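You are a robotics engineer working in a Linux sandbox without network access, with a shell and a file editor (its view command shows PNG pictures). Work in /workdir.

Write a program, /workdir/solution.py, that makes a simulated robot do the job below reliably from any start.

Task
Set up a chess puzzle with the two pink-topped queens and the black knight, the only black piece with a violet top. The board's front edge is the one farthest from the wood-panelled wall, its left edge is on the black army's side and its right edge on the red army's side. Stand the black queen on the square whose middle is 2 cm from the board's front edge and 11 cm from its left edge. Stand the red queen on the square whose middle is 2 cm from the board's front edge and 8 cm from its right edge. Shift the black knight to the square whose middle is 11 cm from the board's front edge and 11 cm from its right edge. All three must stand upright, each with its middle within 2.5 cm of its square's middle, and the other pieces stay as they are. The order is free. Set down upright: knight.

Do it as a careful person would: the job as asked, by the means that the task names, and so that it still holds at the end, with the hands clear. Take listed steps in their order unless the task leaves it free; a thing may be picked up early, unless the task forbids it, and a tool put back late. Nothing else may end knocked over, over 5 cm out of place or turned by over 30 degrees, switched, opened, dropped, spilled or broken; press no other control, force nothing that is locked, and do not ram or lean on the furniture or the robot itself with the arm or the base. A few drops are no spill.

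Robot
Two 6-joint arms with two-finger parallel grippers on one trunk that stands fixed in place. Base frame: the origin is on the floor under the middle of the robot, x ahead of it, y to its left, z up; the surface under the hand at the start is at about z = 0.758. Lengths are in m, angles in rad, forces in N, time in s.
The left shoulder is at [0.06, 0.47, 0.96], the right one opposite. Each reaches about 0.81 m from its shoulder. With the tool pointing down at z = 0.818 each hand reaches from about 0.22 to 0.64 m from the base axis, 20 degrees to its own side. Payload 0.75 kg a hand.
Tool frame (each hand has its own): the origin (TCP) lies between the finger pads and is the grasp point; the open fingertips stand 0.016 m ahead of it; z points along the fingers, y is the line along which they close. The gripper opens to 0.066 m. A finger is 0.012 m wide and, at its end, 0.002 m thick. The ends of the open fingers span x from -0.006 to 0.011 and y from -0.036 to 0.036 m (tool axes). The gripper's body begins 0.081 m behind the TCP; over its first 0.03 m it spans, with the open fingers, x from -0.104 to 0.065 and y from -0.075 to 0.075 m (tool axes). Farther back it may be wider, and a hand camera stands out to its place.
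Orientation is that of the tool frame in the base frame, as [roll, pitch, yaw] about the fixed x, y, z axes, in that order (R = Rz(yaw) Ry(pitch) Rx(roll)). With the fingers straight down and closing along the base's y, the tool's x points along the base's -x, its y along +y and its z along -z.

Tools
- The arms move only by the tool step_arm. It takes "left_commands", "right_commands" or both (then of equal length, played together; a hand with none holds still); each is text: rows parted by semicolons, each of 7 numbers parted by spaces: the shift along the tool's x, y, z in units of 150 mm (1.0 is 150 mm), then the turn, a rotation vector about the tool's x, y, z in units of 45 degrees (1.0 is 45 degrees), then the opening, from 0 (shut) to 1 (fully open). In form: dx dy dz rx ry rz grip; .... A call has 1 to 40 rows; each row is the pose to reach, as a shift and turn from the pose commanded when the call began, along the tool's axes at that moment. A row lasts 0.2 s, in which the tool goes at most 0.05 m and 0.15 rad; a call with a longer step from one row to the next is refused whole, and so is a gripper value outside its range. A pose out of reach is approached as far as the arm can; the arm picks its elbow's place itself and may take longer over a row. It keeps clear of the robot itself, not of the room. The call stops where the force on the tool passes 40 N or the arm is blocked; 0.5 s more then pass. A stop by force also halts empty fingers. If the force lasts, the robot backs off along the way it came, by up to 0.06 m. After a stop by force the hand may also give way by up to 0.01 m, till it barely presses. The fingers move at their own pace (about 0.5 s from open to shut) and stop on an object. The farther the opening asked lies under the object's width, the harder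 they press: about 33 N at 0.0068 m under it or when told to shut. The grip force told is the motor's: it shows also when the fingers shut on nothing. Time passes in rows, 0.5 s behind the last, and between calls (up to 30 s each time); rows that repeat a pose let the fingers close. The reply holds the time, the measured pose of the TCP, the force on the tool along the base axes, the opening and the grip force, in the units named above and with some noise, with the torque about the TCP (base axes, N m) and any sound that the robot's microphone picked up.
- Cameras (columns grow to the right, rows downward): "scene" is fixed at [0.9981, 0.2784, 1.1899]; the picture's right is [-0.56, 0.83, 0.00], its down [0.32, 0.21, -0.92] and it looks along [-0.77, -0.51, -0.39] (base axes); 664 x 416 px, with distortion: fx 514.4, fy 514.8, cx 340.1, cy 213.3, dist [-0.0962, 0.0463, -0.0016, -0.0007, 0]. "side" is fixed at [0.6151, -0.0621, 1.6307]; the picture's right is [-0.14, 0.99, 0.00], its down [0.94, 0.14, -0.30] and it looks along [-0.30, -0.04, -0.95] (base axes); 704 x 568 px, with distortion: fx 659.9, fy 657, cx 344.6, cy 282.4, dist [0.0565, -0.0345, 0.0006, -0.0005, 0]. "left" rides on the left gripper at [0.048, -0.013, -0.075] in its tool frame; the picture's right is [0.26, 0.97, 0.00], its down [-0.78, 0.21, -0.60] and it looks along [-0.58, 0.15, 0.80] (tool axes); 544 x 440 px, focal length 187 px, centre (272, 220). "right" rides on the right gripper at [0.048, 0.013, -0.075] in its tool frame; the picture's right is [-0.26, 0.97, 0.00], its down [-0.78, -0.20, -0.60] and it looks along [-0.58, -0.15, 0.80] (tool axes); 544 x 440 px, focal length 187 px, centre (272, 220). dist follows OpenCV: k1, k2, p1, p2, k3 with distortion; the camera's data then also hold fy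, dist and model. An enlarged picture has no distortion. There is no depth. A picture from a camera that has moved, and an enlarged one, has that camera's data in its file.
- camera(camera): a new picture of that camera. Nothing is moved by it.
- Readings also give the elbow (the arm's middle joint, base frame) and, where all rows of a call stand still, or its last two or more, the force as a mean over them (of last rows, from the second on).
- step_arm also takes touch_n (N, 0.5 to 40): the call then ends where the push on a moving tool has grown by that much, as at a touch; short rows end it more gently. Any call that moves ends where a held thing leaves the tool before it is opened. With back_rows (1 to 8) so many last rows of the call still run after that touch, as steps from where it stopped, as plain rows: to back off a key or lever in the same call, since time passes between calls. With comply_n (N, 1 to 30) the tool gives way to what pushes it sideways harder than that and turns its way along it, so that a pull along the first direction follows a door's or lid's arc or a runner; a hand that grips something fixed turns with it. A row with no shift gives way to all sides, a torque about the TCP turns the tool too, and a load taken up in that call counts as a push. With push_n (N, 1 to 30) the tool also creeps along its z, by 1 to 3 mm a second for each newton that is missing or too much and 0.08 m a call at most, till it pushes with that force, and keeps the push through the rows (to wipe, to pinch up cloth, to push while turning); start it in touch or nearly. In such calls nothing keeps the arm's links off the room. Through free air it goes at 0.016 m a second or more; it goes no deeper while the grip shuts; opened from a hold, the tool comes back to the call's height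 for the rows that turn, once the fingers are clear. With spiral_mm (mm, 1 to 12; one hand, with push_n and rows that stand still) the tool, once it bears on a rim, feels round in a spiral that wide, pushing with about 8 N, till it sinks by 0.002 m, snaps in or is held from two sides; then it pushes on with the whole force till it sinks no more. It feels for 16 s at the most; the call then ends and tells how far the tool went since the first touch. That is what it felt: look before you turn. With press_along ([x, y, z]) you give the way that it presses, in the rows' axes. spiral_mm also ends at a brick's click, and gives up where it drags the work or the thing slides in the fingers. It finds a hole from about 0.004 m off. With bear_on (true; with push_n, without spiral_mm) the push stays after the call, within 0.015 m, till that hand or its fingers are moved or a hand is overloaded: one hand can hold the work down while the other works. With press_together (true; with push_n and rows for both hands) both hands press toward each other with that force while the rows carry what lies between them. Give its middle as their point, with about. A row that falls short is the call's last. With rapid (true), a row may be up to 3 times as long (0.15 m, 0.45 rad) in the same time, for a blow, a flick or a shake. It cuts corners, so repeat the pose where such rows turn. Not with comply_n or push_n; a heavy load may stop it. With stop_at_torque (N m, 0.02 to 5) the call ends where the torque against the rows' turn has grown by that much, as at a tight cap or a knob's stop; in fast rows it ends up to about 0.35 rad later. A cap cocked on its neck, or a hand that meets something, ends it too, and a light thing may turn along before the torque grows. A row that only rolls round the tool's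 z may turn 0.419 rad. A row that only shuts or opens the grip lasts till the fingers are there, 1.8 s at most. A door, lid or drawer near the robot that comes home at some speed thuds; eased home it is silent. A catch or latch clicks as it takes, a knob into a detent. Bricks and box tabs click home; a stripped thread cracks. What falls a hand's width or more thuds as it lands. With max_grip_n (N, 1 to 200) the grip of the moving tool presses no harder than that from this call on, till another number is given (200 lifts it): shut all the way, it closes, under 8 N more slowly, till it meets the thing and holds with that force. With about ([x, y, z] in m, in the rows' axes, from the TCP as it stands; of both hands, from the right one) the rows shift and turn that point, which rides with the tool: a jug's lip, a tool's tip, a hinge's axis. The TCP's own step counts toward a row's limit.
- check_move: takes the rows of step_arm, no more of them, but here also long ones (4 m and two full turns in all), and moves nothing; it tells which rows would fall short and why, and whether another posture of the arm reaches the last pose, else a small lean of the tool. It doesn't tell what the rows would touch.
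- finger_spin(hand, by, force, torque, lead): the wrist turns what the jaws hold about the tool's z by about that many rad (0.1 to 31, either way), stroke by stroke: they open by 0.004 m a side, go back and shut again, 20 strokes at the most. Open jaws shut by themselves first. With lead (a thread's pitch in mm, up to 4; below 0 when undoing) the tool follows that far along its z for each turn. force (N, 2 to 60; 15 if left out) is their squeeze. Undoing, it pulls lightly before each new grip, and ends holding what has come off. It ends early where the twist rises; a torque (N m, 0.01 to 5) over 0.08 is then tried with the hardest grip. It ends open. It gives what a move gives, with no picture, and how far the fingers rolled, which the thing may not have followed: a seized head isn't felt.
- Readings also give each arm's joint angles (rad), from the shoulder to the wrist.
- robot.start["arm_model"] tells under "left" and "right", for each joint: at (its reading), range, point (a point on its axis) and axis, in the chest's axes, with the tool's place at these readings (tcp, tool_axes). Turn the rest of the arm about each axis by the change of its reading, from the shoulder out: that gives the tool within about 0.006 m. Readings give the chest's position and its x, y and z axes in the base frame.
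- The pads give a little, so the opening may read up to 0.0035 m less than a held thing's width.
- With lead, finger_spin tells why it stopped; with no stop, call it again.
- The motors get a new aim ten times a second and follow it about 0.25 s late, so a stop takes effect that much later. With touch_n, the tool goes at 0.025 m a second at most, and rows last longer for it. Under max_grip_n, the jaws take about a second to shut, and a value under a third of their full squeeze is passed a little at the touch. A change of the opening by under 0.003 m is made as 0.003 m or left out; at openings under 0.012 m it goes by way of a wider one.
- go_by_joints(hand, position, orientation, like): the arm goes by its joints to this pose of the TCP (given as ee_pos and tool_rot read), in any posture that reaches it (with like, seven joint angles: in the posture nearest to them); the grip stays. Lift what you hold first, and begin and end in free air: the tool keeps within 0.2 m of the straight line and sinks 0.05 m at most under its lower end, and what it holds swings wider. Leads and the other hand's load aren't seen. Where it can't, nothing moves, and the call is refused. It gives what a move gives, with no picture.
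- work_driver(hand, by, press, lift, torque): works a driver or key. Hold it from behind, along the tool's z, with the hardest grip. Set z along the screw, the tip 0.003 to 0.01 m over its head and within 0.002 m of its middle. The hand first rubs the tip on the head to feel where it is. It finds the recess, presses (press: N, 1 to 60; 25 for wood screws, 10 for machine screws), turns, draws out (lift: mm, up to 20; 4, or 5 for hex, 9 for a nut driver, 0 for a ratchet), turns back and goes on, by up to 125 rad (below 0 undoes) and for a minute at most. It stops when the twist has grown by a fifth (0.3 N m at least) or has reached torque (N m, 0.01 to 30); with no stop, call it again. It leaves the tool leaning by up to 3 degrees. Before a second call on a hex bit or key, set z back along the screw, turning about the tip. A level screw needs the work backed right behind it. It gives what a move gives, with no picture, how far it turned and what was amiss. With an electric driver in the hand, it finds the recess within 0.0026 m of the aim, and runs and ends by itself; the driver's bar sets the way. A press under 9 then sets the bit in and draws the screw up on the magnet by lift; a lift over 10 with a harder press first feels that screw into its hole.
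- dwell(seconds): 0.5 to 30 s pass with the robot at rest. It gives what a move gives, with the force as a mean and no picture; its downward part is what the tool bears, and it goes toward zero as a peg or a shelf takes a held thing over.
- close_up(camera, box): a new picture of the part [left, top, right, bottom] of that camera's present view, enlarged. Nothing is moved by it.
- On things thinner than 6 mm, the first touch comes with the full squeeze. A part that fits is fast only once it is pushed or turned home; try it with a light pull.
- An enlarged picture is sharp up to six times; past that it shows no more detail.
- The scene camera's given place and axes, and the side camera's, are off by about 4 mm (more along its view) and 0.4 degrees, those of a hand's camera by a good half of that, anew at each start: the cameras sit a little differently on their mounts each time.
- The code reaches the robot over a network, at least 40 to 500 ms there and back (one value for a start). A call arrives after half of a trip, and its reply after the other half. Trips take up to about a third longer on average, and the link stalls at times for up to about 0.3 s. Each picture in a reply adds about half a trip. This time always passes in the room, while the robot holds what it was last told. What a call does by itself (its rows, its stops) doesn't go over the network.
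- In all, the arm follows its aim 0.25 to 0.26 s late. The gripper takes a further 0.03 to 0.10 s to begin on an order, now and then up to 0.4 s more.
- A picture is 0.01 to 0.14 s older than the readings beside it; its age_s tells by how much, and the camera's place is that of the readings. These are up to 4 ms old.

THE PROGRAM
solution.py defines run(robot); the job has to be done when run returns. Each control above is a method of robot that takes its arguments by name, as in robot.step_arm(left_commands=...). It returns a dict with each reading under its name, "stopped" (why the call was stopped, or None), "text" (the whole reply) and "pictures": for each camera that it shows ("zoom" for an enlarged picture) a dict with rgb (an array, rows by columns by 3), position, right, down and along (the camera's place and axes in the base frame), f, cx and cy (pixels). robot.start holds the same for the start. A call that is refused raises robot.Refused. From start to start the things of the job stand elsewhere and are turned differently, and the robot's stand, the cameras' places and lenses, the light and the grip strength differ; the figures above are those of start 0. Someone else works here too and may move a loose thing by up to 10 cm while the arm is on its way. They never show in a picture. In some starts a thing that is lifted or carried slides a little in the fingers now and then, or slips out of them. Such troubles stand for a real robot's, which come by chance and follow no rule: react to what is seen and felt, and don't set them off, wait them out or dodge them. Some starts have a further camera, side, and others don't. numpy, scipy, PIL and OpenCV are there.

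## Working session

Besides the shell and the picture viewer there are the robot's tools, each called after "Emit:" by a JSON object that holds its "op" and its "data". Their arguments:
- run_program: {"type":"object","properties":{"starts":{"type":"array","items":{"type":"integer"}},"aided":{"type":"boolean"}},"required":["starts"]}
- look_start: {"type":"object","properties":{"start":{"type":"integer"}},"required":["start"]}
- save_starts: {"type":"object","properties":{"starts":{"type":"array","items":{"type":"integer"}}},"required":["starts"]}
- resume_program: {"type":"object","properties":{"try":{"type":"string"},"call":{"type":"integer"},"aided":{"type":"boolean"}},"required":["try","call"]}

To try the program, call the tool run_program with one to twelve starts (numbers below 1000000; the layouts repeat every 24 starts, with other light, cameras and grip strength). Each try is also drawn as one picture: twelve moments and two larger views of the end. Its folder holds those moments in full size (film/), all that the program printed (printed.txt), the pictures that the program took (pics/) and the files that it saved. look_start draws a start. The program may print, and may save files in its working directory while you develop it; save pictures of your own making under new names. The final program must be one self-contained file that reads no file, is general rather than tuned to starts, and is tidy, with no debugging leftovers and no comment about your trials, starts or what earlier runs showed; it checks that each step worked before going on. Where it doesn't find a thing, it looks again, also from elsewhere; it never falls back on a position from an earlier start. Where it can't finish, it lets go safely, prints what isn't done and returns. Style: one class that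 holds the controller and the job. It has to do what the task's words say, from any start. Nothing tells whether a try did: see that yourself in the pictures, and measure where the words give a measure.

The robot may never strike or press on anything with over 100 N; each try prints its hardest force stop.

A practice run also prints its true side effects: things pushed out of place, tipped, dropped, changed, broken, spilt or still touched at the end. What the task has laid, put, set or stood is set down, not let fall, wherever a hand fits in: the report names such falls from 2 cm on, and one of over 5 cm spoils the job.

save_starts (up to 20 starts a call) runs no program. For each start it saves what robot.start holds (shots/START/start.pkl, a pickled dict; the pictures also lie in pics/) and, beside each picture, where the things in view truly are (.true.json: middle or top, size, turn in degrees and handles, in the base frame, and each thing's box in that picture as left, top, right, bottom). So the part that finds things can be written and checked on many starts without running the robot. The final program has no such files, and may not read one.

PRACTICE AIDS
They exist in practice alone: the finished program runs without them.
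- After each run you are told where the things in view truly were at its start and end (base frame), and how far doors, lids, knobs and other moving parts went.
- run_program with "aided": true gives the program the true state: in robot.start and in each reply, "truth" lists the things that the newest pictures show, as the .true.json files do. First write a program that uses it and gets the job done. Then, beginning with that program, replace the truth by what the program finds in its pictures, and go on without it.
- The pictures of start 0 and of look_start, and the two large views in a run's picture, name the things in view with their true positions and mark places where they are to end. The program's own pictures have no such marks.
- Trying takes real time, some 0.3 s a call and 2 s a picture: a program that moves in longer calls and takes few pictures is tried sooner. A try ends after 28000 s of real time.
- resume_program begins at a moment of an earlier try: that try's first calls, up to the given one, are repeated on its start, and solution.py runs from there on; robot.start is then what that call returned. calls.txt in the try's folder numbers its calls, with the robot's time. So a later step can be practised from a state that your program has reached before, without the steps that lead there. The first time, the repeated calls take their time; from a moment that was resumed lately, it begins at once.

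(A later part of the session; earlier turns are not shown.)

```bash
cd /workdir && cat src/d_pieces.py
```

```text
    # ------------------------------------------------------------------ seeing the pieces

    @staticmethod
    def prism(piece, margin=0.0):
        """The corners of a piece: those of its top, then those of its foot."""
        kind = piece.kind
        angles = np.arange(kind.corners) * 2 * np.pi / kind.corners
        ring = (kind.radius + margin) * np.stack([np.cos(angles), np.sin(angles), 0 * angles], -1)
        return piece.p + np.vstack([ring + margin * UP, ring - kind.height * UP]) @ piece.R.T

    @staticmethod
    def middle(piece):
        return piece.p - piece.kind.height / 2 * piece.R[:, 2]

    @staticmethod
    def top_mask(view, kind, shaded):
        """The pixels that have the colour of this kind's top, if need be also in deep shade."""
        mask = cv2.inRange(view.hsv, kind.low, kind.high)
        if shaded:
            mask |= cv2.inRange(view.hsv, (kind.low[0], max(0.4, kind.low[1]), 0.11), kind.high)
        return cv2.morphologyEx(mask, cv2.MORPH_OPEN, cv2.getStructuringElement(cv2.MORPH_CROSS, (3, 3)))

    def blobs(self, view, kind, shaded=False):
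        """The outlines of the patches that have the colour of this kind's top."""
        outlines = cv2.findContours(self.top_mask(view, kind, shaded), cv2.RETR_EXTERNAL, cv2.CHAIN_APPROX_NONE)[0]
        return [outline[:, 0].astype(float) for outline in outlines if cv2.contourArea(outline) >= 10]

    @staticmethod
    def sharpen(view, outline):
        """Points of a patch's outline, moved onto the edge where its colour ends."""
        normal = unit((np.roll(outline, 2, 0) - np.roll(outline, -2, 0))[:, ::-1] * [1, -1])
        keep = slice(None, None, 1 + len(outline) // 120)
        outline, normal = outline[keep], normal[keep]
        colours = sample(view.rgb, outline[:, None] + normal[:, None] * np.linspace(-2, 3, 21)[:, None])
        profiles = (colours * unit(colours[:, -1] - colours[:, 0])[:, None]).sum(-1)
        return outline + normal * (0.5 + 2.5 * steepest_rise(profiles))[:, None]

    def standing_in(self, view, kind):
        """The pieces of a kind whose whole tops show in this view as they would on a standing piece."""
        found = []
        area = kind.corners / 2 * kind.radius ** 2 * np.sin(2 * np.pi / kind.corners)
        for outline in self.blobs(view, kind):
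            if (outline < 2).any() or (outline > view.size - 3).any():
                continue
            edge, fits = self.sharpen(view, outline), []
            for z in self.surfaces(self.board[0])[1]:
                flat = on_level(view, edge, z + kind.height)
                moments = cv2.moments((1000 * (flat - flat[0])[:, :2]).astype(np.float32))
                size = moments["m00"] / 1e6 / area
                if not 0.72 < size < 1.3:
                    continue
                top = flat[0] + np.array([moments["m10"], moments["m01"], 0]) / moments["m00"] / 1000
                spokes = (flat - top) @ [1, 1j, 0]
                if abs(self.level(top) - z) < 0.001 and np.percentile(np.abs(spokes), 95) < 1.25 * kind.radius:
                    spin = np.angle(((np.abs(spokes) - np.abs(spokes).mean()) * np.exp(1j * kind.corners * np.angle(spokes))).sum())
                    sight = view.p - top
                    weight = (sight[2] / (sight @ sight)) ** 2 * view.focus[0] / (0.01 + np.log(size) ** 2)
                    fits.append(SimpleNamespace(kind=kind, p=top, R=turn(spin / kind.corners * UP),
                                                weight=weight, size=size, view=view))
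            if fits:
                found.append(min(fits, key=lambda fit: abs(np.log(fit.size))))
        return found

    @staticmethod
    def explained(sighting, pieces, play):
        """Whether a sighting's ray passes a known top; a partly hidden top looks like a whole one farther off."""
        ray = unit(sighting.p - sighting.view.p)
        return any(piece.kind is sighting.kind and np.linalg.norm(np.cross(piece.p - sighting.p, ray)) < play
                   for piece in pieces)

    def standing(self, views, kind):
        """The standing pieces of a kind, merged over the views; the best seen come first."""
        groups, pieces = [], []
        for sighting in sorted((s for view in views for s in self.standing_in(view, kind)), key=lambda s: -s.weight):
            group = next((g for g in groups if np.linalg.norm(g[0].p - sighting.p) < 0.014), None)
            if group:
                group.append(sighting)
            else:
                groups.append([sighting])
        for group in sorted(groups, key=len, reverse=True):
            if not all(self.explained(sighting, pieces, 0.009) for sighting in group):
                top = np.average([s.p for s in group], 0, [s.weight for s in group])
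                pieces.append(SimpleNamespace(kind=kind, p=top, R=group[0].R, views=[s.view for s in group]))
        return pieces

    def redness(self, piece):
        """How red a standing piece's body is, or None if it doesn't show.

        The glossy sides mirror the ground when seen from above, so steep views are left out.
        """
        values = []
        for view in piece.views:
            sight = view.p - piece.p
            if unit(sight)[2] > 0.8:
                continue
            toward = unit(sight * [1, 1, 0])
            points = np.array([piece.p + 0.009 * turn(angle * UP) @ toward - depth * UP
                               for angle in (-0.6, -0.3, 0, 0.3, 0.6) for depth in (0.006, 0.009, 0.012, 0.016)])
            nearer = [other for other in self.pieces if (other.p - piece.p) @ toward > 0.012]
            pixels = project(view, points)
            r, g, _ = sample(view.rgb, pixels)[sample(1 - self.covered(view, nearer), pixels) > 0].T
            values += list((r - g) / (r + g + 40))
        return np.median(values) if len(values) >= 5 else None

    def fit_top(self, piece, view, play, slant):
        """Fit a piece's pose to its top's outline in an enlarged view; tell whether that worked.

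        play is how far the top may lie from where it is thought to be along each base axis,
        slant how far the piece may be tilted from that.
        """
        kind = piece.kind
        outlines = [o for o in self.blobs(view, kind, shaded=True) if len(o) > 40] if view else []
        if not outlines:
            return False
        expected = project(view, piece.p)
        outline = min(outlines, key=lambda o: np.linalg.norm(o.mean(0) - expected) / len(o))
        edge = self.sharpen(view, outline)
        edge = edge[((edge > 3) & (edge < view.size - 4)).all(1)]
        if len(edge) < 25:
            return False
        sight, sector = rays(view, edge), 2 * np.pi / kind.corners

        def pose(x):
            return piece.p + x[:3], piece.R @ turn([x[3], x[4], 0]) @ turn(x[5] * UP)

        def miss(x):
            p, R = pose(x)
            eye, ray = (view.p - p) @ R, sight @ R
            spokes = (eye - ray * eye[2] / ray[:, 2:]) @ [1, 1j, 0]
            off = np.abs(spokes) * np.cos(np.angle(spokes) % sector - sector / 2) - kind.radius * np.cos(sector / 2)
            return off / 0.0002

        def cost(x):
            off = miss(x)
            return np.r_[np.sign(off) * np.sqrt(np.log1p(off ** 2) * 60 / len(off)), x[:3] / play, x[3:5] / slant]

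        ray, play = unit(sight.mean(0)), np.asarray(play, float)
        depth = (ray / play ** 2) @ (piece.p - view.p) / ((ray / play ** 2) @ ray)
        fit = min((least_squares(cost, np.r_[view.p + depth * ray - piece.p, 0, 0, spin], max_nfev=40,
                                 x_scale=[0.001] * 3 + [0.05] * 3) for spin in (0, sector / 3, -sector / 3)),
                  key=lambda result: result.cost)
        if np.mean(np.abs(miss(fit.x)) < 2) < 0.6 or np.abs(fit.fun[-5:]).max() > 4:
            return False
        piece.p, piece.R = pose(fit.x)
        return True

    def map_pieces(self, views):
        self.pieces = [piece for kind in KINDS.values() for piece in self.standing(views, kind)]

    def side_views(self, point):
        """Yields pictures that show a point from the side: the fixed cameras' first, then the hand's."""
        for name in self.fixed:
            view = self.look_closely(point, 0.05, name)
            if view:
                yield view
        for swing in (0.0, 0.6, -0.6):
            yield self.glance(point, 0.2, swing)

    def name_pieces(self):
        """Pick out the pieces that the task names, looking from the side at those whose colour didn't show."""
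        self.named = {}
        for piece in self.pieces:
            if not any(name.endswith(piece.kind.name) and name not in self.named for name in GOALS):
                continue
            further = self.side_views(piece.p)
            while (redness := self.redness(piece)) is None and (view := next(further, None)):
                if any(np.linalg.norm(seen.p - piece.p) < 0.014 for seen in self.standing_in(view, piece.kind)):
                    piece.views.append(view)
            if redness is not None:
                self.named.setdefault(f"{'red' if redness > REDNESS else 'black'} {piece.kind.name}", piece)

    def view_from(self, target, distance, swing):
        self.arm.opening = FULL_GAP
        self.travel(*self.raised(*self.viewpoint(target, distance, swing)))
        return self.register_hand()

    def glance(self, target, distance, swing):
        """A flat view of a target from this far, swung off the arm's direction."""
        nearer = turn(swing * UP) @ unit((self.arm.shoulder - target) * [1, 1, 0])
        return self.view_from(target + distance * nearer, 0.1, 0.0)

    def tour(self):
        """Look at the work from one place after another; yields all the pictures so far, by their places."""
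        views = {}
        for x, y, distance, swing in VIEWPOINTS:
            views[x, y] = self.view_from(self.from_board([x, y, 0]), distance, swing)
            yield views

    def orient_board(self):
        """Turn the board's frame so that its x points to the red army."""
        views = self.register_fixed()
        for swing in (0.0, 0.6, -0.6, None):
            self.map_pieces(views)
            rated = [(self.to_board(piece.p)[0], self.redness(piece)) for piece in self.pieces]
            sides = [[redness for x, redness in rated if redness is not None and side * x > 0] for side in (-1, 1)]
            if min(map(len, sides)) >= 4 and abs(np.median(sides[0]) - np.median(sides[1])) > 0.1:
                break
            if swing is None:
                raise RuntimeError("the armies were not told apart")
            view = self.glance(self.board[0], 0.2, swing)
            views += [view] * view.registered
        if np.median(sides[0]) > np.median(sides[1]):
            self.board = (self.from_board([0, FILES_OF_HALF[-1][1], 0]), self.board[1] @ turn(np.pi * UP))

    def calibrate_hand(self):
        """Learn the hand's true pose and its camera's mount from pictures at varied poses; gives these."""
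        for views in self.tour():
            pictures = list(views.values())
            if len(views) >= SHORT_TOUR and sum(v.registered for v in pictures) >= 4 and self.calibrate_mount(pictures):
                self.arm.calibrated = True
                return {place: view for place, view in views.items() if view.registered}
        raise RuntimeError("the hand's camera could not be calibrated on the board")

    def fixed_views(self):
        """Enlarged pictures of the board and of the table before it from the fixed cameras."""
        views = {(name, y): self.look_closely(self.from_board([0, y, 0]), 0.15, name)
                 for name in self.fixed for y in (0, -0.24)}
        return {place: view for place, view in views.items() if view}

    def survey(self):
        """Find the board, calibrate the cameras and map the pieces."""
        self.find_board()
        self.orient_board()
        self.register_fixed()
        views = self.fixed_views()
        from_hand = self.calibrate_hand()
        self.measure_table(from_hand.values())
        views.update(from_hand)
        self.map_pieces(views.values())
        self.name_pieces()
        self.first_survey = SimpleNamespace(views=views, pieces=[copy(piece) for piece in self.pieces])

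    def changes(self, views, points):
        """How unlike the first survey's pictures these are at each point, from 0 to 1."""
        total, count = np.zeros((2, *points.shape[:-1]))
        for place in views.keys() & self.first_survey.views.keys():
            pair = ((views[place], self.pieces), (self.first_survey.views[place], self.first_survey.pieces))
            now, before = (np.log(sample(view.rgb, project(view, points)) + 12) for view, _ in pair)
            seen = np.all([sample(1 - self.covered(view, pieces), project(view, points)) for view, pieces in pair], 0)
            if seen.any():
                difference = now - before - np.median((now - before)[seen], 0)
                total += seen * np.clip(np.abs(difference).max(-1) / 0.3 - 0.5, 0, 1)
                count += seen
        return total / (count + 0.5)

    def find_fallen(self, kind, views):
        """A lying piece where the pictures have changed in a patch of its shape, or None."""
        cell = 0.002
        ground = self.grounded(self.from_board(lattice(np.arange(-0.25, 0.3, cell), np.arange(-0.42, 0.18, cell))))
        changed = self.changes(views, ground + LYING_HEIGHT * UP).astype(np.float32)
        patch, best = lattice(*[np.arange(-18, 19) * cell] * 2), (0.35, None, None)
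        for yaw in np.radians(np.arange(0, 180, 2)):
            beyond = (np.abs(patch @ turn(yaw * UP))[..., :2] - [kind.height / 2, kind.radius]).max(-1)
            inside = np.clip(0.5 - beyond / cell, 0, 1)
            rim = np.clip(3 - beyond / cell, 0, 1) - inside
            template = (inside / inside.sum() - 0.7 * rim / rim.sum()).astype(np.float32)
            _, score, _, (column, row) = cv2.minMaxLoc(cv2.filter2D(changed, -1, template))
            if score > best[0]:
                best = (score, ground[row, column], self.board[1] @ turn(yaw * UP)[:, 0])
        _, middle, along = best
        if middle is None:
            return None
        ends = self.grounded(middle + np.outer([0.5, -0.5], kind.height * along))
        ends[:, 2] = np.maximum(ends[:, 2], middle[2]) + LYING_HEIGHT
        candidates = []
        for top, foot in (ends, ends[::-1]):
            axis = unit(top - foot)
            across = unit(np.cross(UP, axis))
            candidates.append(SimpleNamespace(kind=kind, p=ends.mean(0) + kind.height / 2 * axis,
                                              R=np.c_[across, np.cross(axis, across), axis]))
        return max(candidates, key=lambda piece: sum(self.top_evidence(piece, view) for view in views.values()))

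    def top_evidence(self, piece, view):
        """Above zero if a view shows the top's colour where this piece would have it, below if it should but doesn't."""
        facing = unit(view.p - piece.p) @ piece.R[:, 2]
        pixels = project(view, piece.p + disc(0.007, 0.002) @ piece.R.T)
        coloured = sample(self.top_mask(view, piece.kind, shaded=True), pixels) / 255
        return max(0, facing - 0.15) * np.mean((coloured - 0.2) * sample(1 - self.covered(view, self.pieces), pixels))

    def survey_again(self):
        """Map the pieces anew, looking from further places while one of the three is missing."""
        self.park()
        views = self.fixed_views()
        for from_hand in self.tour():
            views.update(from_hand)
            if len(from_hand) in (SHORT_TOUR, len(VIEWPOINTS)):
                self.map_pieces(views.values())
                self.name_pieces()
                if self.named.keys() >= GOALS.keys():
                    return
        for name in GOALS.keys() - self.named.keys():
            fallen = self.find_fallen(KINDS[name.split()[1]], views)
            if fallen:
                self.pieces.append(fallen)
                self.named[name] = fallen

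    def watch(self):
        """Take a picture from the hand; a piece that has newly turned up near it is added to the map."""
        view = self.register_hand()
        for kind in KINDS.values():
            for seen in self.standing_in(view, kind):
                if np.linalg.norm(seen.p - view.p) < 0.25 and not self.explained(seen, self.pieces, 0.014):
                    self.pieces.append(seen)
```

```bash
cd /workdir && cat src/e_job.py src/z_debug.py
```

```text
    # ------------------------------------------------------------------ planning

    def hand_spheres(self, p, R, gap):
        """Spheres (x, y, z, radius) that cover the hand at this pose and opening."""
        back = np.array([0.0015, 0.005, 0.009, 0.014, 0.02, 0.027, 0.035, 0.045, 0.058, 0.072, 0.086])
        taper = np.minimum(back, 0.055)
        radius = 0.0014 + 0.165 * taper
        finger = np.vstack([np.stack([x, gap / 2 + 0.103 * taper + radius, 0.0158 - back, radius], -1)
                            for x in (0.0085 + 0.205 * taper - 0.7 * radius, 0.003 - 0.08 * taper,
                                      -0.0025 - 0.37 * taper + 0.7 * radius)])
        mirror = 1 if self.arm.side == "right" else -1
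        spheres = np.vstack([finger, finger * [1, -1, 1, 1], HAND_BODY * [1, mirror, 1, 1]])
        return np.c_[p + spheres[:, :3] @ R.T, spheres[:, 3]]

    @staticmethod
    def piece_spheres(kind, p, R):
        depths = np.linspace(kind.radius, kind.height - kind.radius, 4)
        return np.c_[p - depths[:, None] * R[:, 2], np.full(4, kind.radius)]

    def obstacles(self, but):
        """Upright cylinders (x, y, top, radius) round all pieces but one."""
        cylinders = []
        for piece in self.pieces:
            if piece is not but and piece.R[2, 2] > 0.9:
                cylinders.append([*piece.p, piece.kind.radius])
            elif piece is not but:
                cylinders += list(self.piece_spheres(piece.kind, piece.p, piece.R) + [0, 0, 0.011, 0.004])
        return np.array(cylinders)

    @staticmethod
    def room(spheres, cylinders):
        """The least distance from the spheres to the cylinders."""
        aside = np.linalg.norm(spheres[:, None, :2] - cylinders[:, :2], axis=-1) - cylinders[:, 3]
        above = spheres[:, 2:3] - cylinders[:, 2]
        distance = np.hypot(np.maximum(aside, 0), np.maximum(above, 0)) + np.minimum(np.maximum(aside, above), 0)
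        return (distance - spheres[:, 3:]).min()

    def headroom(self, spheres, cylinders, margin):
        """How far the spheres can sink before they meet anything within the margin of them."""
        outside, heights = self.surfaces(spheres[:, :3])
        aside = np.linalg.norm(spheres[:, None, :2] - cylinders[:, :2], axis=-1) - cylinders[:, 3]
        near = np.hstack([outside, aside]) < spheres[:, 3:] + margin
        ground = np.where(near, np.r_[heights, cylinders[:, 2]], 0).max(1)
        return (spheres[:, 2] - spheres[:, 3] - ground).min()

    def pose_cost(self, p, R, gap, cylinders):
        """How awkward or cramped it is to work at this pose; infinite where it can't be done."""
        if not (self.reachable(p, R) and self.reachable(p + HOVER * UP, R)):
            return np.inf
        spheres = self.hand_spheres(p, R, gap)
        room = self.room(spheres, cylinders)
        if room < 0.0005 or self.headroom(spheres, cylinders[:0], 0.002) < 0.001:
            return np.inf
        body_room = self.headroom(spheres[-len(HAND_BODY):], cylinders, 0.005)
        strain = max(0, self.stretch(p, R) - 0.565) / (FULL_REACH - 0.565)
        twist, _, roll = self.wrist_angles(p, R)
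        return (8 * np.exp(-room / 0.004) + 4 * np.exp(-max(0, body_room) / 0.006) + 3 * strain ** 3
                + 0.15 * roll ** 2 + 0.05 * twist ** 4)

    def best_pose(self, point, lean, headings, gap, cylinders, penalties=0.0):
        """The cheapest way (cost, pose) to pinch at a point with this lean and one of these headings."""
        poses = [(point - R @ PINCH, R) for R in (tool_axes(heading, lean) for heading in headings)]
        costs = np.array([self.pose_cost(*pose, gap, cylinders) for pose in poses]) + penalties
        return costs.min(), poses[costs.argmin()]

    def shifts(self, piece, spots):
        """Yields plans to take a standing piece, square on to a side, and stand it on one of the spots."""
        kind, cylinders = piece.kind, self.obstacles(piece)
        gap = 2 * kind.radius + FINGER_PLAY
        square_on = bearing(piece.R[:, 0]) + np.pi / kind.corners + np.pi / 2
        askew = 25 * wrap(HEADINGS, np.pi / kind.corners * (2 - kind.corners % 2)) ** 2
        for depth, penalty in ((0.021, 0), (0.017, 0.3), (0.013, 0.9), (0.009, 2.5)):
            for lean in np.radians(np.arange(0, 46, 3)):
                cost, take = self.best_pose(piece.p - depth * UP, lean, square_on + HEADINGS, gap, cylinders, askew)
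                for spot in spots if cost < np.inf else ():
                    more, put = self.best_pose(spot + (kind.height - depth) * UP, lean, HEADINGS, gap, cylinders)
                    yield Plan(cost + more + penalty + 2 * lean ** 2, take, put, gap, spot, True)

    def raisings(self, piece, spots):
        """Yields plans to take a lying piece with the fingers leaning toward its foot, and to stand it on a spot."""
        kind, cylinders = piece.kind, self.obstacles(piece)
        gap, pinch = 2 * kind.radius + FINGER_PLAY, self.middle(piece) - 0.001 * UP
        for lean in RAISING_LEAN + np.radians([-6, -3, 0, 3, 6]):
            cost, take = self.best_pose(pinch, lean, [bearing(-piece.R[:, 2])], gap, cylinders)
            for spot in spots if cost < 8 else ():
                more, put = self.best_pose(spot + kind.height / 2 * UP, lean - tilt_of(piece.R), HEADINGS, gap, cylinders)
                yield Plan(cost + more + 5 * np.linalg.norm(spot - pinch), take, put, gap, spot, True)

    def turnings(self, piece, spots):
        """Yields plans to take a lying piece, across or end to end, and to lay it where and how it can be raised."""
        kind, cylinders = piece.kind, self.obstacles(piece)
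        pinch, height = self.middle(piece) - 0.002 * UP, (LYING_HEIGHT - 0.001) * UP
        gaps = (2 * kind.radius + FINGER_PLAY, kind.height + FINGER_PLAY)
        to_raise = [maximum_filter1d([self.best_pose(spot + height, RAISING_LEAN, [heading], gaps[0], cylinders)[0]
                                      for heading in HEADINGS], 5, mode="wrap") for spot in spots]
        for quarter in range(4):
            gap, offset = gaps[quarter % 2], quarter * np.pi / 2
            for lean in np.radians(np.arange(-24, 46, 6)):
                cost, take = self.best_pose(pinch, lean, [bearing(-piece.R[:, 2]) + offset], gap, cylinders)
                for spot, then in zip(spots, to_raise) if cost < np.inf else ():
                    more, put = self.best_pose(spot + height, lean, HEADINGS + offset, gap, cylinders, then)
                    yield Plan(cost + more + lean ** 2 + 5 * np.linalg.norm(spot - pinch), take, put, gap, spot, False)

    def free_spot(self, piece, near, reach):
        """The place within reach of a point where a piece stands best: flat, clear of others and close to it."""
        spots, cylinders = self.grounded(near + disc(reach, 0.002)), self.obstacles(piece)
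        room = (np.linalg.norm(spots[:, None, :2] - cylinders[:, :2], axis=-1) - cylinders[:, 3]).min(1)
        room = np.minimum(room, np.abs(self.surfaces(spots)[0]).min(1)) - piece.kind.radius
        return spots[np.argmin(np.linalg.norm((spots - near)[:, :2], axis=1) + 0.04 * np.exp(-room / 0.004))]

    def plan(self, name):
        """The best next step for a piece with the working arm, or None; a spare spot serves where its square can't."""
        piece = self.named[name]
        cylinders = self.obstacles(piece)
        spares = [spot for spot in self.spare_spots if self.room(np.array([[*spot, 0.04]]), cylinders) > 0]
        if tilt_of(piece.R) > 0.5:
            choices = [self.raisings(piece, spares), self.turnings(piece, spares)]
        else:
            shoulder = self.arms["right"].shoulder
            nearer = [spot for spot in spares if np.linalg.norm(spot - shoulder) < np.linalg.norm(piece.p - shoulder) - 0.03]
            choices = [self.shifts(piece, [self.free_spot(piece, self.goal(name), GOAL_TOLERANCE - 0.004)]),
                       self.shifts(piece, nearer)]
        for plans in choices:
            best = min(plans, key=lambda plan: plan.cost, default=None)
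            if best and best.cost < np.inf:
                return best
        return None

    def load_spheres(self, p, R):
        """Spheres that cover the hand at this pose and the piece in it."""
        held = self.held
        return np.vstack([self.hand_spheres(p, R, self.arm.gap),
                          self.piece_spheres(held.piece.kind, p + R @ held.p, R @ held.R)])

    def route(self, end):
        """Waypoints that carry the held piece to above a pose, round the other pieces and close over the ground."""
        start = self.true_pose()
        cylinders, best = self.obstacles(self.held.piece), (np.inf, None)
        turning = abs(self.swing(*end) - self.swing(*start)) + np.linalg.norm(end[1][2] - start[1][2])
        detours = [anchor + 0.05 * turn(angle * UP) @ self.board[1][:, 0]
                   for anchor in (start[0], end[0]) for angle in np.arange(8) * np.pi / 4]
        for ease, via in product((0, 0.6), [(start[0] + end[0]) / 2] + detours):
            corners = np.array([start[0], via, end[0]]) * [1, 1, 0]
            marks = np.r_[0, np.cumsum(np.linalg.norm(np.diff(corners, axis=0), axis=1) + 1e-9)]
            poses, heights, crowding = [], [], 0
            for part in np.linspace(0, 1, int(max(marks[-1] / 0.006, turning / 0.08)) + 2):
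                p = np.array([np.interp(part * marks[-1], marks, axis) for axis in corners.T])
                R = self.sweep(start, end, part, ease)
                spheres = self.load_spheres(p, R)
                heights.append(CARRY_CLEARANCE - self.headroom(spheres, cylinders, 0.002))
                crowding += np.exp(-self.room(spheres + [0, 0, heights[-1], 0], cylinders) / 0.005)
                poses.append((p, R))
            heights = maximum_filter1d(heights, 5, mode="nearest")
            poses = [(p + height * UP, R) for (p, R), height in zip(poses, heights)]
            cost = marks[-1] + 5 * heights.max() + 2 * heights.mean() + 0.03 * crowding + 0.2 * ease
            cost += 0.05 * sum(not self.reachable(*pose, FULL_REACH + 0.003) for pose in poses)
            if cost < best[0]:
                best = (cost, poses)
        return best[1]

    # ------------------------------------------------------------------ handling a piece

    def measure(self, piece):
        """Look at a piece's top from close by; a lying piece whose top is turned away stays as mapped."""
        self.watch()
        if tilt_of(piece.R) < 0.5:
            play, slant = (0.006, 0.006, 0.002), 0.004
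        elif self.top_shows(piece):
            play, slant = (0.003, 0.003, 0.003), 0.01
        else:
            return
        if not self.fit_top(piece, self.look_closely(piece.p, 0.024), play, slant):
            raise RuntimeError("the piece is not where it was expected")

    def top_shows(self, piece):
        return unit(self.camera_pose(self.arm.side)[0] - piece.p) @ piece.R[:, 2] > 0.12

    def measure_held(self):
        """See how the piece sits in the fingers."""
        held, piece = self.held, self.held.piece
        p, R = self.true_pose()
        piece.p, piece.R = p + R @ held.p, R @ held.R
        if not self.top_shows(piece):
            return
        view = self.look_closely(piece.p, 0.028)
        # A top that faces the camera tells little about its tilt.
        slant = 0.02 + 0.13 * (1 - (unit(view.p - piece.p) @ piece.R[:, 2]) ** 2)
        if not self.fit_top(piece, view, (0.004, 0.004, 0.006), slant):
            raise RuntimeError("the piece is not seen in the fingers")
        held.p, held.R = R.T @ (piece.p - p), R.T @ piece.R

    def pick(self, piece, plan):
        offset, R = plan.take[0] - piece.p, plan.take[1]
        self.arm.opening = plan.gap
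        self.move((piece.p + offset + 0.034 * UP, R), step=0.01)
        self.measure(piece)
        self.home_in(piece.p + offset + 0.029 * UP, R)
        self.move((piece.p + offset + 0.008 * UP, R), step=0.006)
        self.measure(piece)
        self.home_in(piece.p + offset, R)
        self.set_opening(0.0, max_grip_n=GRIP_FORCE)
        if not -0.009 < self.arm.gap - (plan.gap - FINGER_PLAY) < 0.003:
            raise RuntimeError("the fingers did not close on the piece")
        p, R = self.true_pose()
        self.held = SimpleNamespace(piece=piece, p=R.T @ (piece.p - p), R=R.T @ piece.R)
        self.measure_held()
        self.rise(CARRY_CLEARANCE)
        self.measure_held()

    def carry(self, end):
        """Carry the piece to above a pose in short legs; after each, look whether it has slid."""
        held = self.held
        route, seat = self.route(end), held.p
        for leg in np.array_split(np.arange(len(route)), 1 + len(route) // 14):
            self.move(*[(p + R @ (seat - held.p), R) for p, R in route[leg[0]:leg[-1] + 1]], step=0.012)
            self.measure_held()
            if (held.p - PINCH) @ held.R[:, 2] < 0.004:
                raise RuntimeError("the piece has slid too far in the fingers")
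            known = len(self.pieces)
            self.watch()
            newcomers = self.obstacles(held.piece)[known - 1:]
            if len(newcomers) and min(self.room(self.load_spheres(*pose), newcomers) for pose in route[leg[-1]:]) < 0.003:
                raise RuntimeError("another piece has come into the way")

    def landing(self, plan):
        """The tool's pose at which the held piece rests on the plan's spot."""
        if not plan.upright:
            return plan.put
        held, R = self.held, plan.put[1]
        R = turn(unit(np.cross(R @ held.R[:, 2], UP)) * tilt_of(R @ held.R)) @ R
        return plan.spot + held.piece.kind.height * UP - R @ held.p, R

    def set_down(self, spot):
        """Lower the held piece onto a spot till it is seen to touch."""
        piece = self.held.piece
        for height in (0.005, -0.0015, -0.002, -0.002):
            p, R = self.true_pose()
            above = self.prism(piece)[:, 2].min() - spot[2]
            if above < 0.0015:
                return
            self.move((p + (spot - self.middle(piece)) * [1, 1, 0] + (height - above) * UP, R), step=0.003)
            self.measure_held()

    def release(self):
        """Open the fingers a little, unless they are open or empty already, and draw them off upward."""
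        self.held = None
        if self.arm.opening == 0 and self.arm.gap > 0.004:
            self.set_opening(min(FULL_GAP, self.arm.gap + 0.003 + FINGER_PLAY))
        self.rise(HOVER - 0.005)

    def let_go(self):
        """Get clear after a trouble; a piece that is still held is first set down close by."""
        with suppress(RuntimeError):
            if self.held:
                piece = self.held.piece
                with suppress(RuntimeError):
                    self.measure_held()
                spot, (p, R) = self.free_spot(piece, self.middle(piece), 0.04), self.true_pose()
                self.move(*self.route((p + spot - self.middle(piece), R)), step=0.008)
                self.measure_held()
                self.set_down(spot)
        self.release()
        self.move(self.raised(*self.true_pose()))
        self.take_command()

    # ------------------------------------------------------------------ the job

    def goal(self, name):
        """The middle of the square that the task's measures name."""
        return self.from_board(self.squares[np.linalg.norm(self.squares[:, :2] - GOALS[name], axis=1).argmin()])

    def undone(self):
        """The names of the pieces that are not known to stand on their squares."""
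        return [name for name in GOALS if name not in self.named or tilt_of(self.named[name].R) > 0.1
                or np.linalg.norm((self.named[name].p - self.goal(name))[:2]) > GOAL_TOLERANCE]

    def change_hands(self, side):
        if self.arm.side != side:
            self.park()
            self.arm = self.arms[side]

    def advance(self, name):
        """Take a piece one step on: onto its square if that can be done, else to where it can."""
        if name not in self.named:
            raise RuntimeError(f"the {name} was not found")
        piece, plan = self.named[name], self.plan(name)
        if not plan:
            self.change_hands("left")
            if not self.arm.calibrated and self.plan(name):
                self.calibrate_hand()
            plan = self.plan(name)
        if plan:
            self.travel(plan.take[0] + HOVER * UP, plan.take[1])
            self.measure(piece)
            plan = self.plan(name)
        if not plan:
            raise RuntimeError(f"no grip fits the {name}")
        self.pick(piece, plan)
        self.carry(self.landing(plan))
        self.set_down(plan.spot)
        self.release()
        if plan.upright:
            piece.p, piece.R = plan.spot + piece.kind.height * UP, turn(bearing(piece.R[:, 0]) * UP)
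            self.measure(piece)

    def work(self):
        """Handle the pieces in turn; after a trouble, a step halfway and at the end, look at everything again."""
        setbacks = dict.fromkeys(GOALS, 0)
        for _ in range(ROUNDS):
            for name in sorted(self.undone(), key=lambda name: setbacks[name] // 3):
                try:
                    self.advance(name)
                except (RuntimeError, self.robot.Refused) as trouble:
                    print(f"With the {name}: {trouble}. Looking again.")
                    setbacks[name] += 1
                    self.let_go()
                    break
                if name in self.undone():
                    break
            self.change_hands("right")
            self.survey_again()
            if not self.undone():
                return

    def run(self):
        try:
            for side in ("left", "right"):
                self.arm = self.arms[side]
                self.take_command()
                self.park()
            self.survey()
            self.work()
        except (RuntimeError, self.robot.Refused) as trouble:
            print(f"Giving up: {trouble}.")
        with suppress(RuntimeError, self.robot.Refused):
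            self.park()
        for name in self.undone():
            print(f"Not done: the {name} is not seen standing on its square.")


def run(robot):
    ChessPuzzle(robot).run()


# ---- development wrapper
import pickle as _pk, time as _tm, traceback as _tb
np.set_printoptions(precision=1, suppress=True, linewidth=200)
_F = None
def _log(*a): print(*a, file=_F, flush=True)
class _Rec:
    def __init__(s, robot):
        s._r = robot; s.start = robot.start; s.Refused = robot.Refused; s.calls = []; s.truth = robot.start.get('truth', []); s.t = 0
        if NOSIDE: s.start['pictures'].pop('side', None)
    def __getattr__(s, name):
        def call(**k):
            r = getattr(s._r, name)(**k); s.truth = r.get('truth', []); s.t = r.get('t', s.t)
            small = dict(r, pictures={n: dict(p, rgb=cv2.imencode('.png', p['rgb'])[1]) for n, p in r['pictures'].items()})
            s.calls.append((name, k, small))
            if r.get('stopped'): _log('   STOP', len(s.calls), r['stopped'])
            for l in r['text'].split('\n'):
                if 'sound' in l or 'heard' in l: _log('   SOUND', l)
            return r
        return call
def _tr(s, piece):
    m = s.middle(piece); c = [t for t in s.robot.truth if t['name'] == 'chess ' + piece.kind.name]
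    out = 'mid %s tilt %.1f' % (m * 1000, np.degrees(np.arccos(min(1, piece.R[2, 2]))))
    if c:
        t = min(c, key=lambda t: np.linalg.norm(t['centre'] - m)); out += ' | err %s true tilt %s' % ((m - t['centre']) * 1000, t['tilt'])
    return out
def _pose(s, P):
    p, R = P; return '%s hd %.0f lean %.0f str %.0f' % (p * 1000, np.degrees(bearing(R[:, 1])) - 90, np.degrees(np.arctan2(-R[2, 0], -R[2, 2])), s.stretch(p, R) * 1000)
def _plan(s, a, r): return r and 'take %s put %s cost %.1f gap %.0f' % (_pose(s, r.take), _pose(s, r.put), r.cost, r.gap * 1000)
_SHOW = dict(
    move=lambda s, a, r: '%s err %s gap %.1f' % (_pose(s, a[-1]), (s.true_pose()[0] - a[-1][0]) * 1000, s.arm.gap * 1000),
    register=lambda s, a, r: r and '%s %s %s' % (a[0].name, r[0][:3] * 1000, np.degrees(r[0][3:])),
    fit_top=lambda s, a, r: '%s %s' % (r, _tr(s, a[0])),
    measure_held=lambda s, a, r: s.held and '%s axis %s' % (s.held.p * 1000, s.held.R[:, 2] * 100),
    set_opening=lambda s, a, r: 'gap %.1f' % (s.arm.gap * 1000),
    calibrate_mount=lambda s, a, r: '%s %s' % (r, s.arm.mount[0] * 1000),
    plan=_plan, find_fallen=lambda s, a, r: r and "%s axis %s" % (_tr(s, r), r.R[:, 2] * 100), watch=lambda s, a, r: len(s.pieces),
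    route=lambda s, a, r: r and 'n %d z %s' % (len(r), np.array([p[2] for p, _ in r[::4]]) * 1000),
    survey=lambda s, a, r: 'board %s yaw %.1f mat %.0f n %d off %s ' % (s.board[0] * 1000, np.degrees(bearing(s.board[1][:, 0])), s.mat_front * 1000, len(s.pieces), s.arm.offsets * 1000) + ''.join('\n     %s %s' % (n, _tr(s, p)) for n, p in s.named.items()),
    map_pieces=lambda s, a, r: 'n %d ' % len(s.pieces) + ' '.join('%s:%s/%d' % (p.kind.name[0], s.redness(p) and '%.2f' % s.redness(p), len(p.views)) for p in s.pieces if p.kind.name in ('queen', 'knight')),
    set_down=lambda s, a, r: "", advance=lambda s, a, r: a[0], let_go=lambda s, a, r: '', board_from=lambda s, a, r: '%s %s' % (a[0].name, r),
    locate=lambda s, a, r: '%s %s' % (a[0], _tr(s, s.named[a[0]])),
    fit_lying=lambda s, a, r: '%s %s' % (r, _tr(s, a[0])),
)
def _wrap(name, show):
    f = getattr(ChessPuzzle, name, None)
    if f is None: return
    def g(s, *a, **k):
        t = _tm.process_time()
        try: r = f(s, *a, **k)
        except RuntimeError as e:
            _log(len(s.robot.calls), name, 'RAISED', e); raise
        dt = _tm.process_time() - t
        try: text = show(s, a, r)
        except Exception as e: text = 'LOGFAIL %r' % e
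        _log(len(s.robot.calls), name, ' '.join(x for x in k if k[x] is True or k[x] is np.True_), text, '(%.1fs)' % dt if dt > 1 else ''); return r
    setattr(ChessPuzzle, name, g)
for _n, _s in _SHOW.items(): _wrap(_n, _s)
def run(robot):
    global _F
    _F = open('log.txt', 'w'); rec = _Rec(robot); job = JOB(rec)
    try: job.run()
    except Exception as e:
        _log(_tb.format_exc()[-900:]); print('CRASH', repr(e))
        for c in rec.start['pictures']: rec.camera(camera=c)
    finally: _pk.dump((rec.start, rec.calls), open('calls.pkl', 'wb'))
JOB = ChessPuzzle
```

Emit:
{"op": "run_program", "data": {"starts": [0,5], "aided": true}}

```text
start 0: the program ran to its end; ended at 201 s after 146 calls; force stops 0; side effects: none; picture: runs/011_start0/film.png
truly, at the start (base frame, m): chess knight middle [0.639, -0.147, 0.798], turned -123.0 degrees; chess square e5 top [0.615, -0.213, 0.778], turned -135.0 degrees; chess queen middle [0.494, 0.024, 0.763], turned -170.0 degrees; chess square h4 top [0.577, -0.13, 0.778], turned -135.0 degrees; chess queen middle [0.407, -0.047, 0.763], turned 144.0 degrees; chess square h6 top [0.536, -0.174, 0.778], turned -135.0 degrees; chess rook middle [0.497, -0.217, 0.795], turned -136.0 degrees; chess knight middle [0.516, -0.237, 0.798], turned -105.0 degrees; chess pawn middle [0.519, -0.194, 0.793], turned -143.0 degrees; chess bishop middle [0.535, -0.253, 0.798], turned -49.0 degrees; chess pawn middle [0.535, -0.212, 0.793], turned 175.0 degrees; chess king middle [0.554, -0.273, 0.803], turned -93.0 degrees; chess pawn middle [0.556, -0.231, 0.793], turned -80.0 degrees; chess bishop middle [0.595, -0.314, 0.798], turned -77.0 degrees; chess board middle [0.593, -0.257, 0.769], turned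 -135.0 degrees; chess pawn middle [0.618, -0.253, 0.793], turned -141.0 degrees
truly, at the end (base frame, m): chess knight middle [0.615, -0.213, 0.798], turned 147.0 degrees; chess square e5 top [0.615, -0.213, 0.778], turned -135.0 degrees; chess queen middle [0.576, -0.129, 0.801], turned 156.0 degrees; chess square h4 top [0.577, -0.13, 0.778], turned -135.0 degrees; chess queen middle [0.539, -0.171, 0.801], turned 174.0 degrees; chess square h6 top [0.536, -0.174, 0.778], turned -135.0 degrees; chess rook middle [0.497, -0.217, 0.795], turned -136.0 degrees; chess knight middle [0.516, -0.237, 0.798], turned -105.0 degrees; chess bishop middle [0.535, -0.253, 0.798], turned -49.0 degrees; chess pawn middle [0.519, -0.194, 0.793], turned -143.0 degrees; chess king middle [0.554, -0.273, 0.803], turned -93.0 degrees; chess pawn middle [0.535, -0.212, 0.793], turned 175.0 degrees; chess pawn middle [0.556, -0.231, 0.793], turned -80.0 degrees; chess bishop middle [0.595, -0.314, 0.798], turned -77.0 degrees
truly, parts that move: chess board half turns from 0 (shut) to 180 (open) degrees: 0 at the start, 0 to 0 on the way, 0 at the end

start 5: the program ran to its end; ended at 189 s after 141 calls; force stops 0; side effects: none; picture: runs/011_start5/film.png
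truly, at the start (base frame, m): chess knight middle [0.671, -0.13, 0.798], turned 29.0 degrees; chess square e5 top [0.651, -0.178, 0.778], turned -135.0 degrees; chess queen middle [0.54, 0.059, 0.763], turned 178.0 degrees; chess square h4 top [0.612, -0.095, 0.778], turned -135.0 degrees; chess queen middle [0.43, -0.037, 0.763], turned 65.0 degrees; chess square h6 top [0.572, -0.138, 0.778], turned -135.0 degrees; chess rook middle [0.532, -0.181, 0.795], turned -136.0 degrees; chess knight middle [0.551, -0.202, 0.798], turned -105.0 degrees; chess pawn middle [0.554, -0.159, 0.793], turned -143.0 degrees; chess bishop middle [0.571, -0.217, 0.798], turned -49.0 degrees; chess pawn middle [0.57, -0.176, 0.793], turned 175.0 degrees; chess king middle [0.589, -0.237, 0.803], turned -93.0 degrees; chess pawn middle [0.591, -0.196, 0.793], turned -80.0 degrees; chess bishop middle [0.63, -0.279, 0.798], turned -77.0 degrees; chess board middle [0.628, -0.222, 0.769], turned -135.0 degrees; chess pawn middle [0.653, -0.218, 0.793], turned -141.0 degrees
truly, at the end (base frame, m): chess knight middle [0.649, -0.177, 0.798], turned -19.0 degrees; chess square e5 top [0.651, -0.178, 0.778], turned -135.0 degrees; chess queen middle [0.613, -0.093, 0.801], turned 150.0 degrees; chess square h4 top [0.612, -0.095, 0.778], turned -135.0 degrees; chess queen middle [0.574, -0.136, 0.801], turned 61.0 degrees; chess square h6 top [0.572, -0.138, 0.778], turned -135.0 degrees; chess rook middle [0.532, -0.181, 0.795], turned -136.0 degrees; chess knight middle [0.551, -0.202, 0.798], turned -105.0 degrees; chess bishop middle [0.571, -0.217, 0.798], turned -49.0 degrees; chess pawn middle [0.554, -0.159, 0.793], turned -143.0 degrees; chess king middle [0.589, -0.237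, 0.803], turned -93.0 degrees; chess pawn middle [0.57, -0.176, 0.793], turned 175.0 degrees
truly, parts that move: chess board half turns from 0 (shut) to 180 (open) degrees: 0 at the start, 0 to 0 on the way, 0 at the end
```

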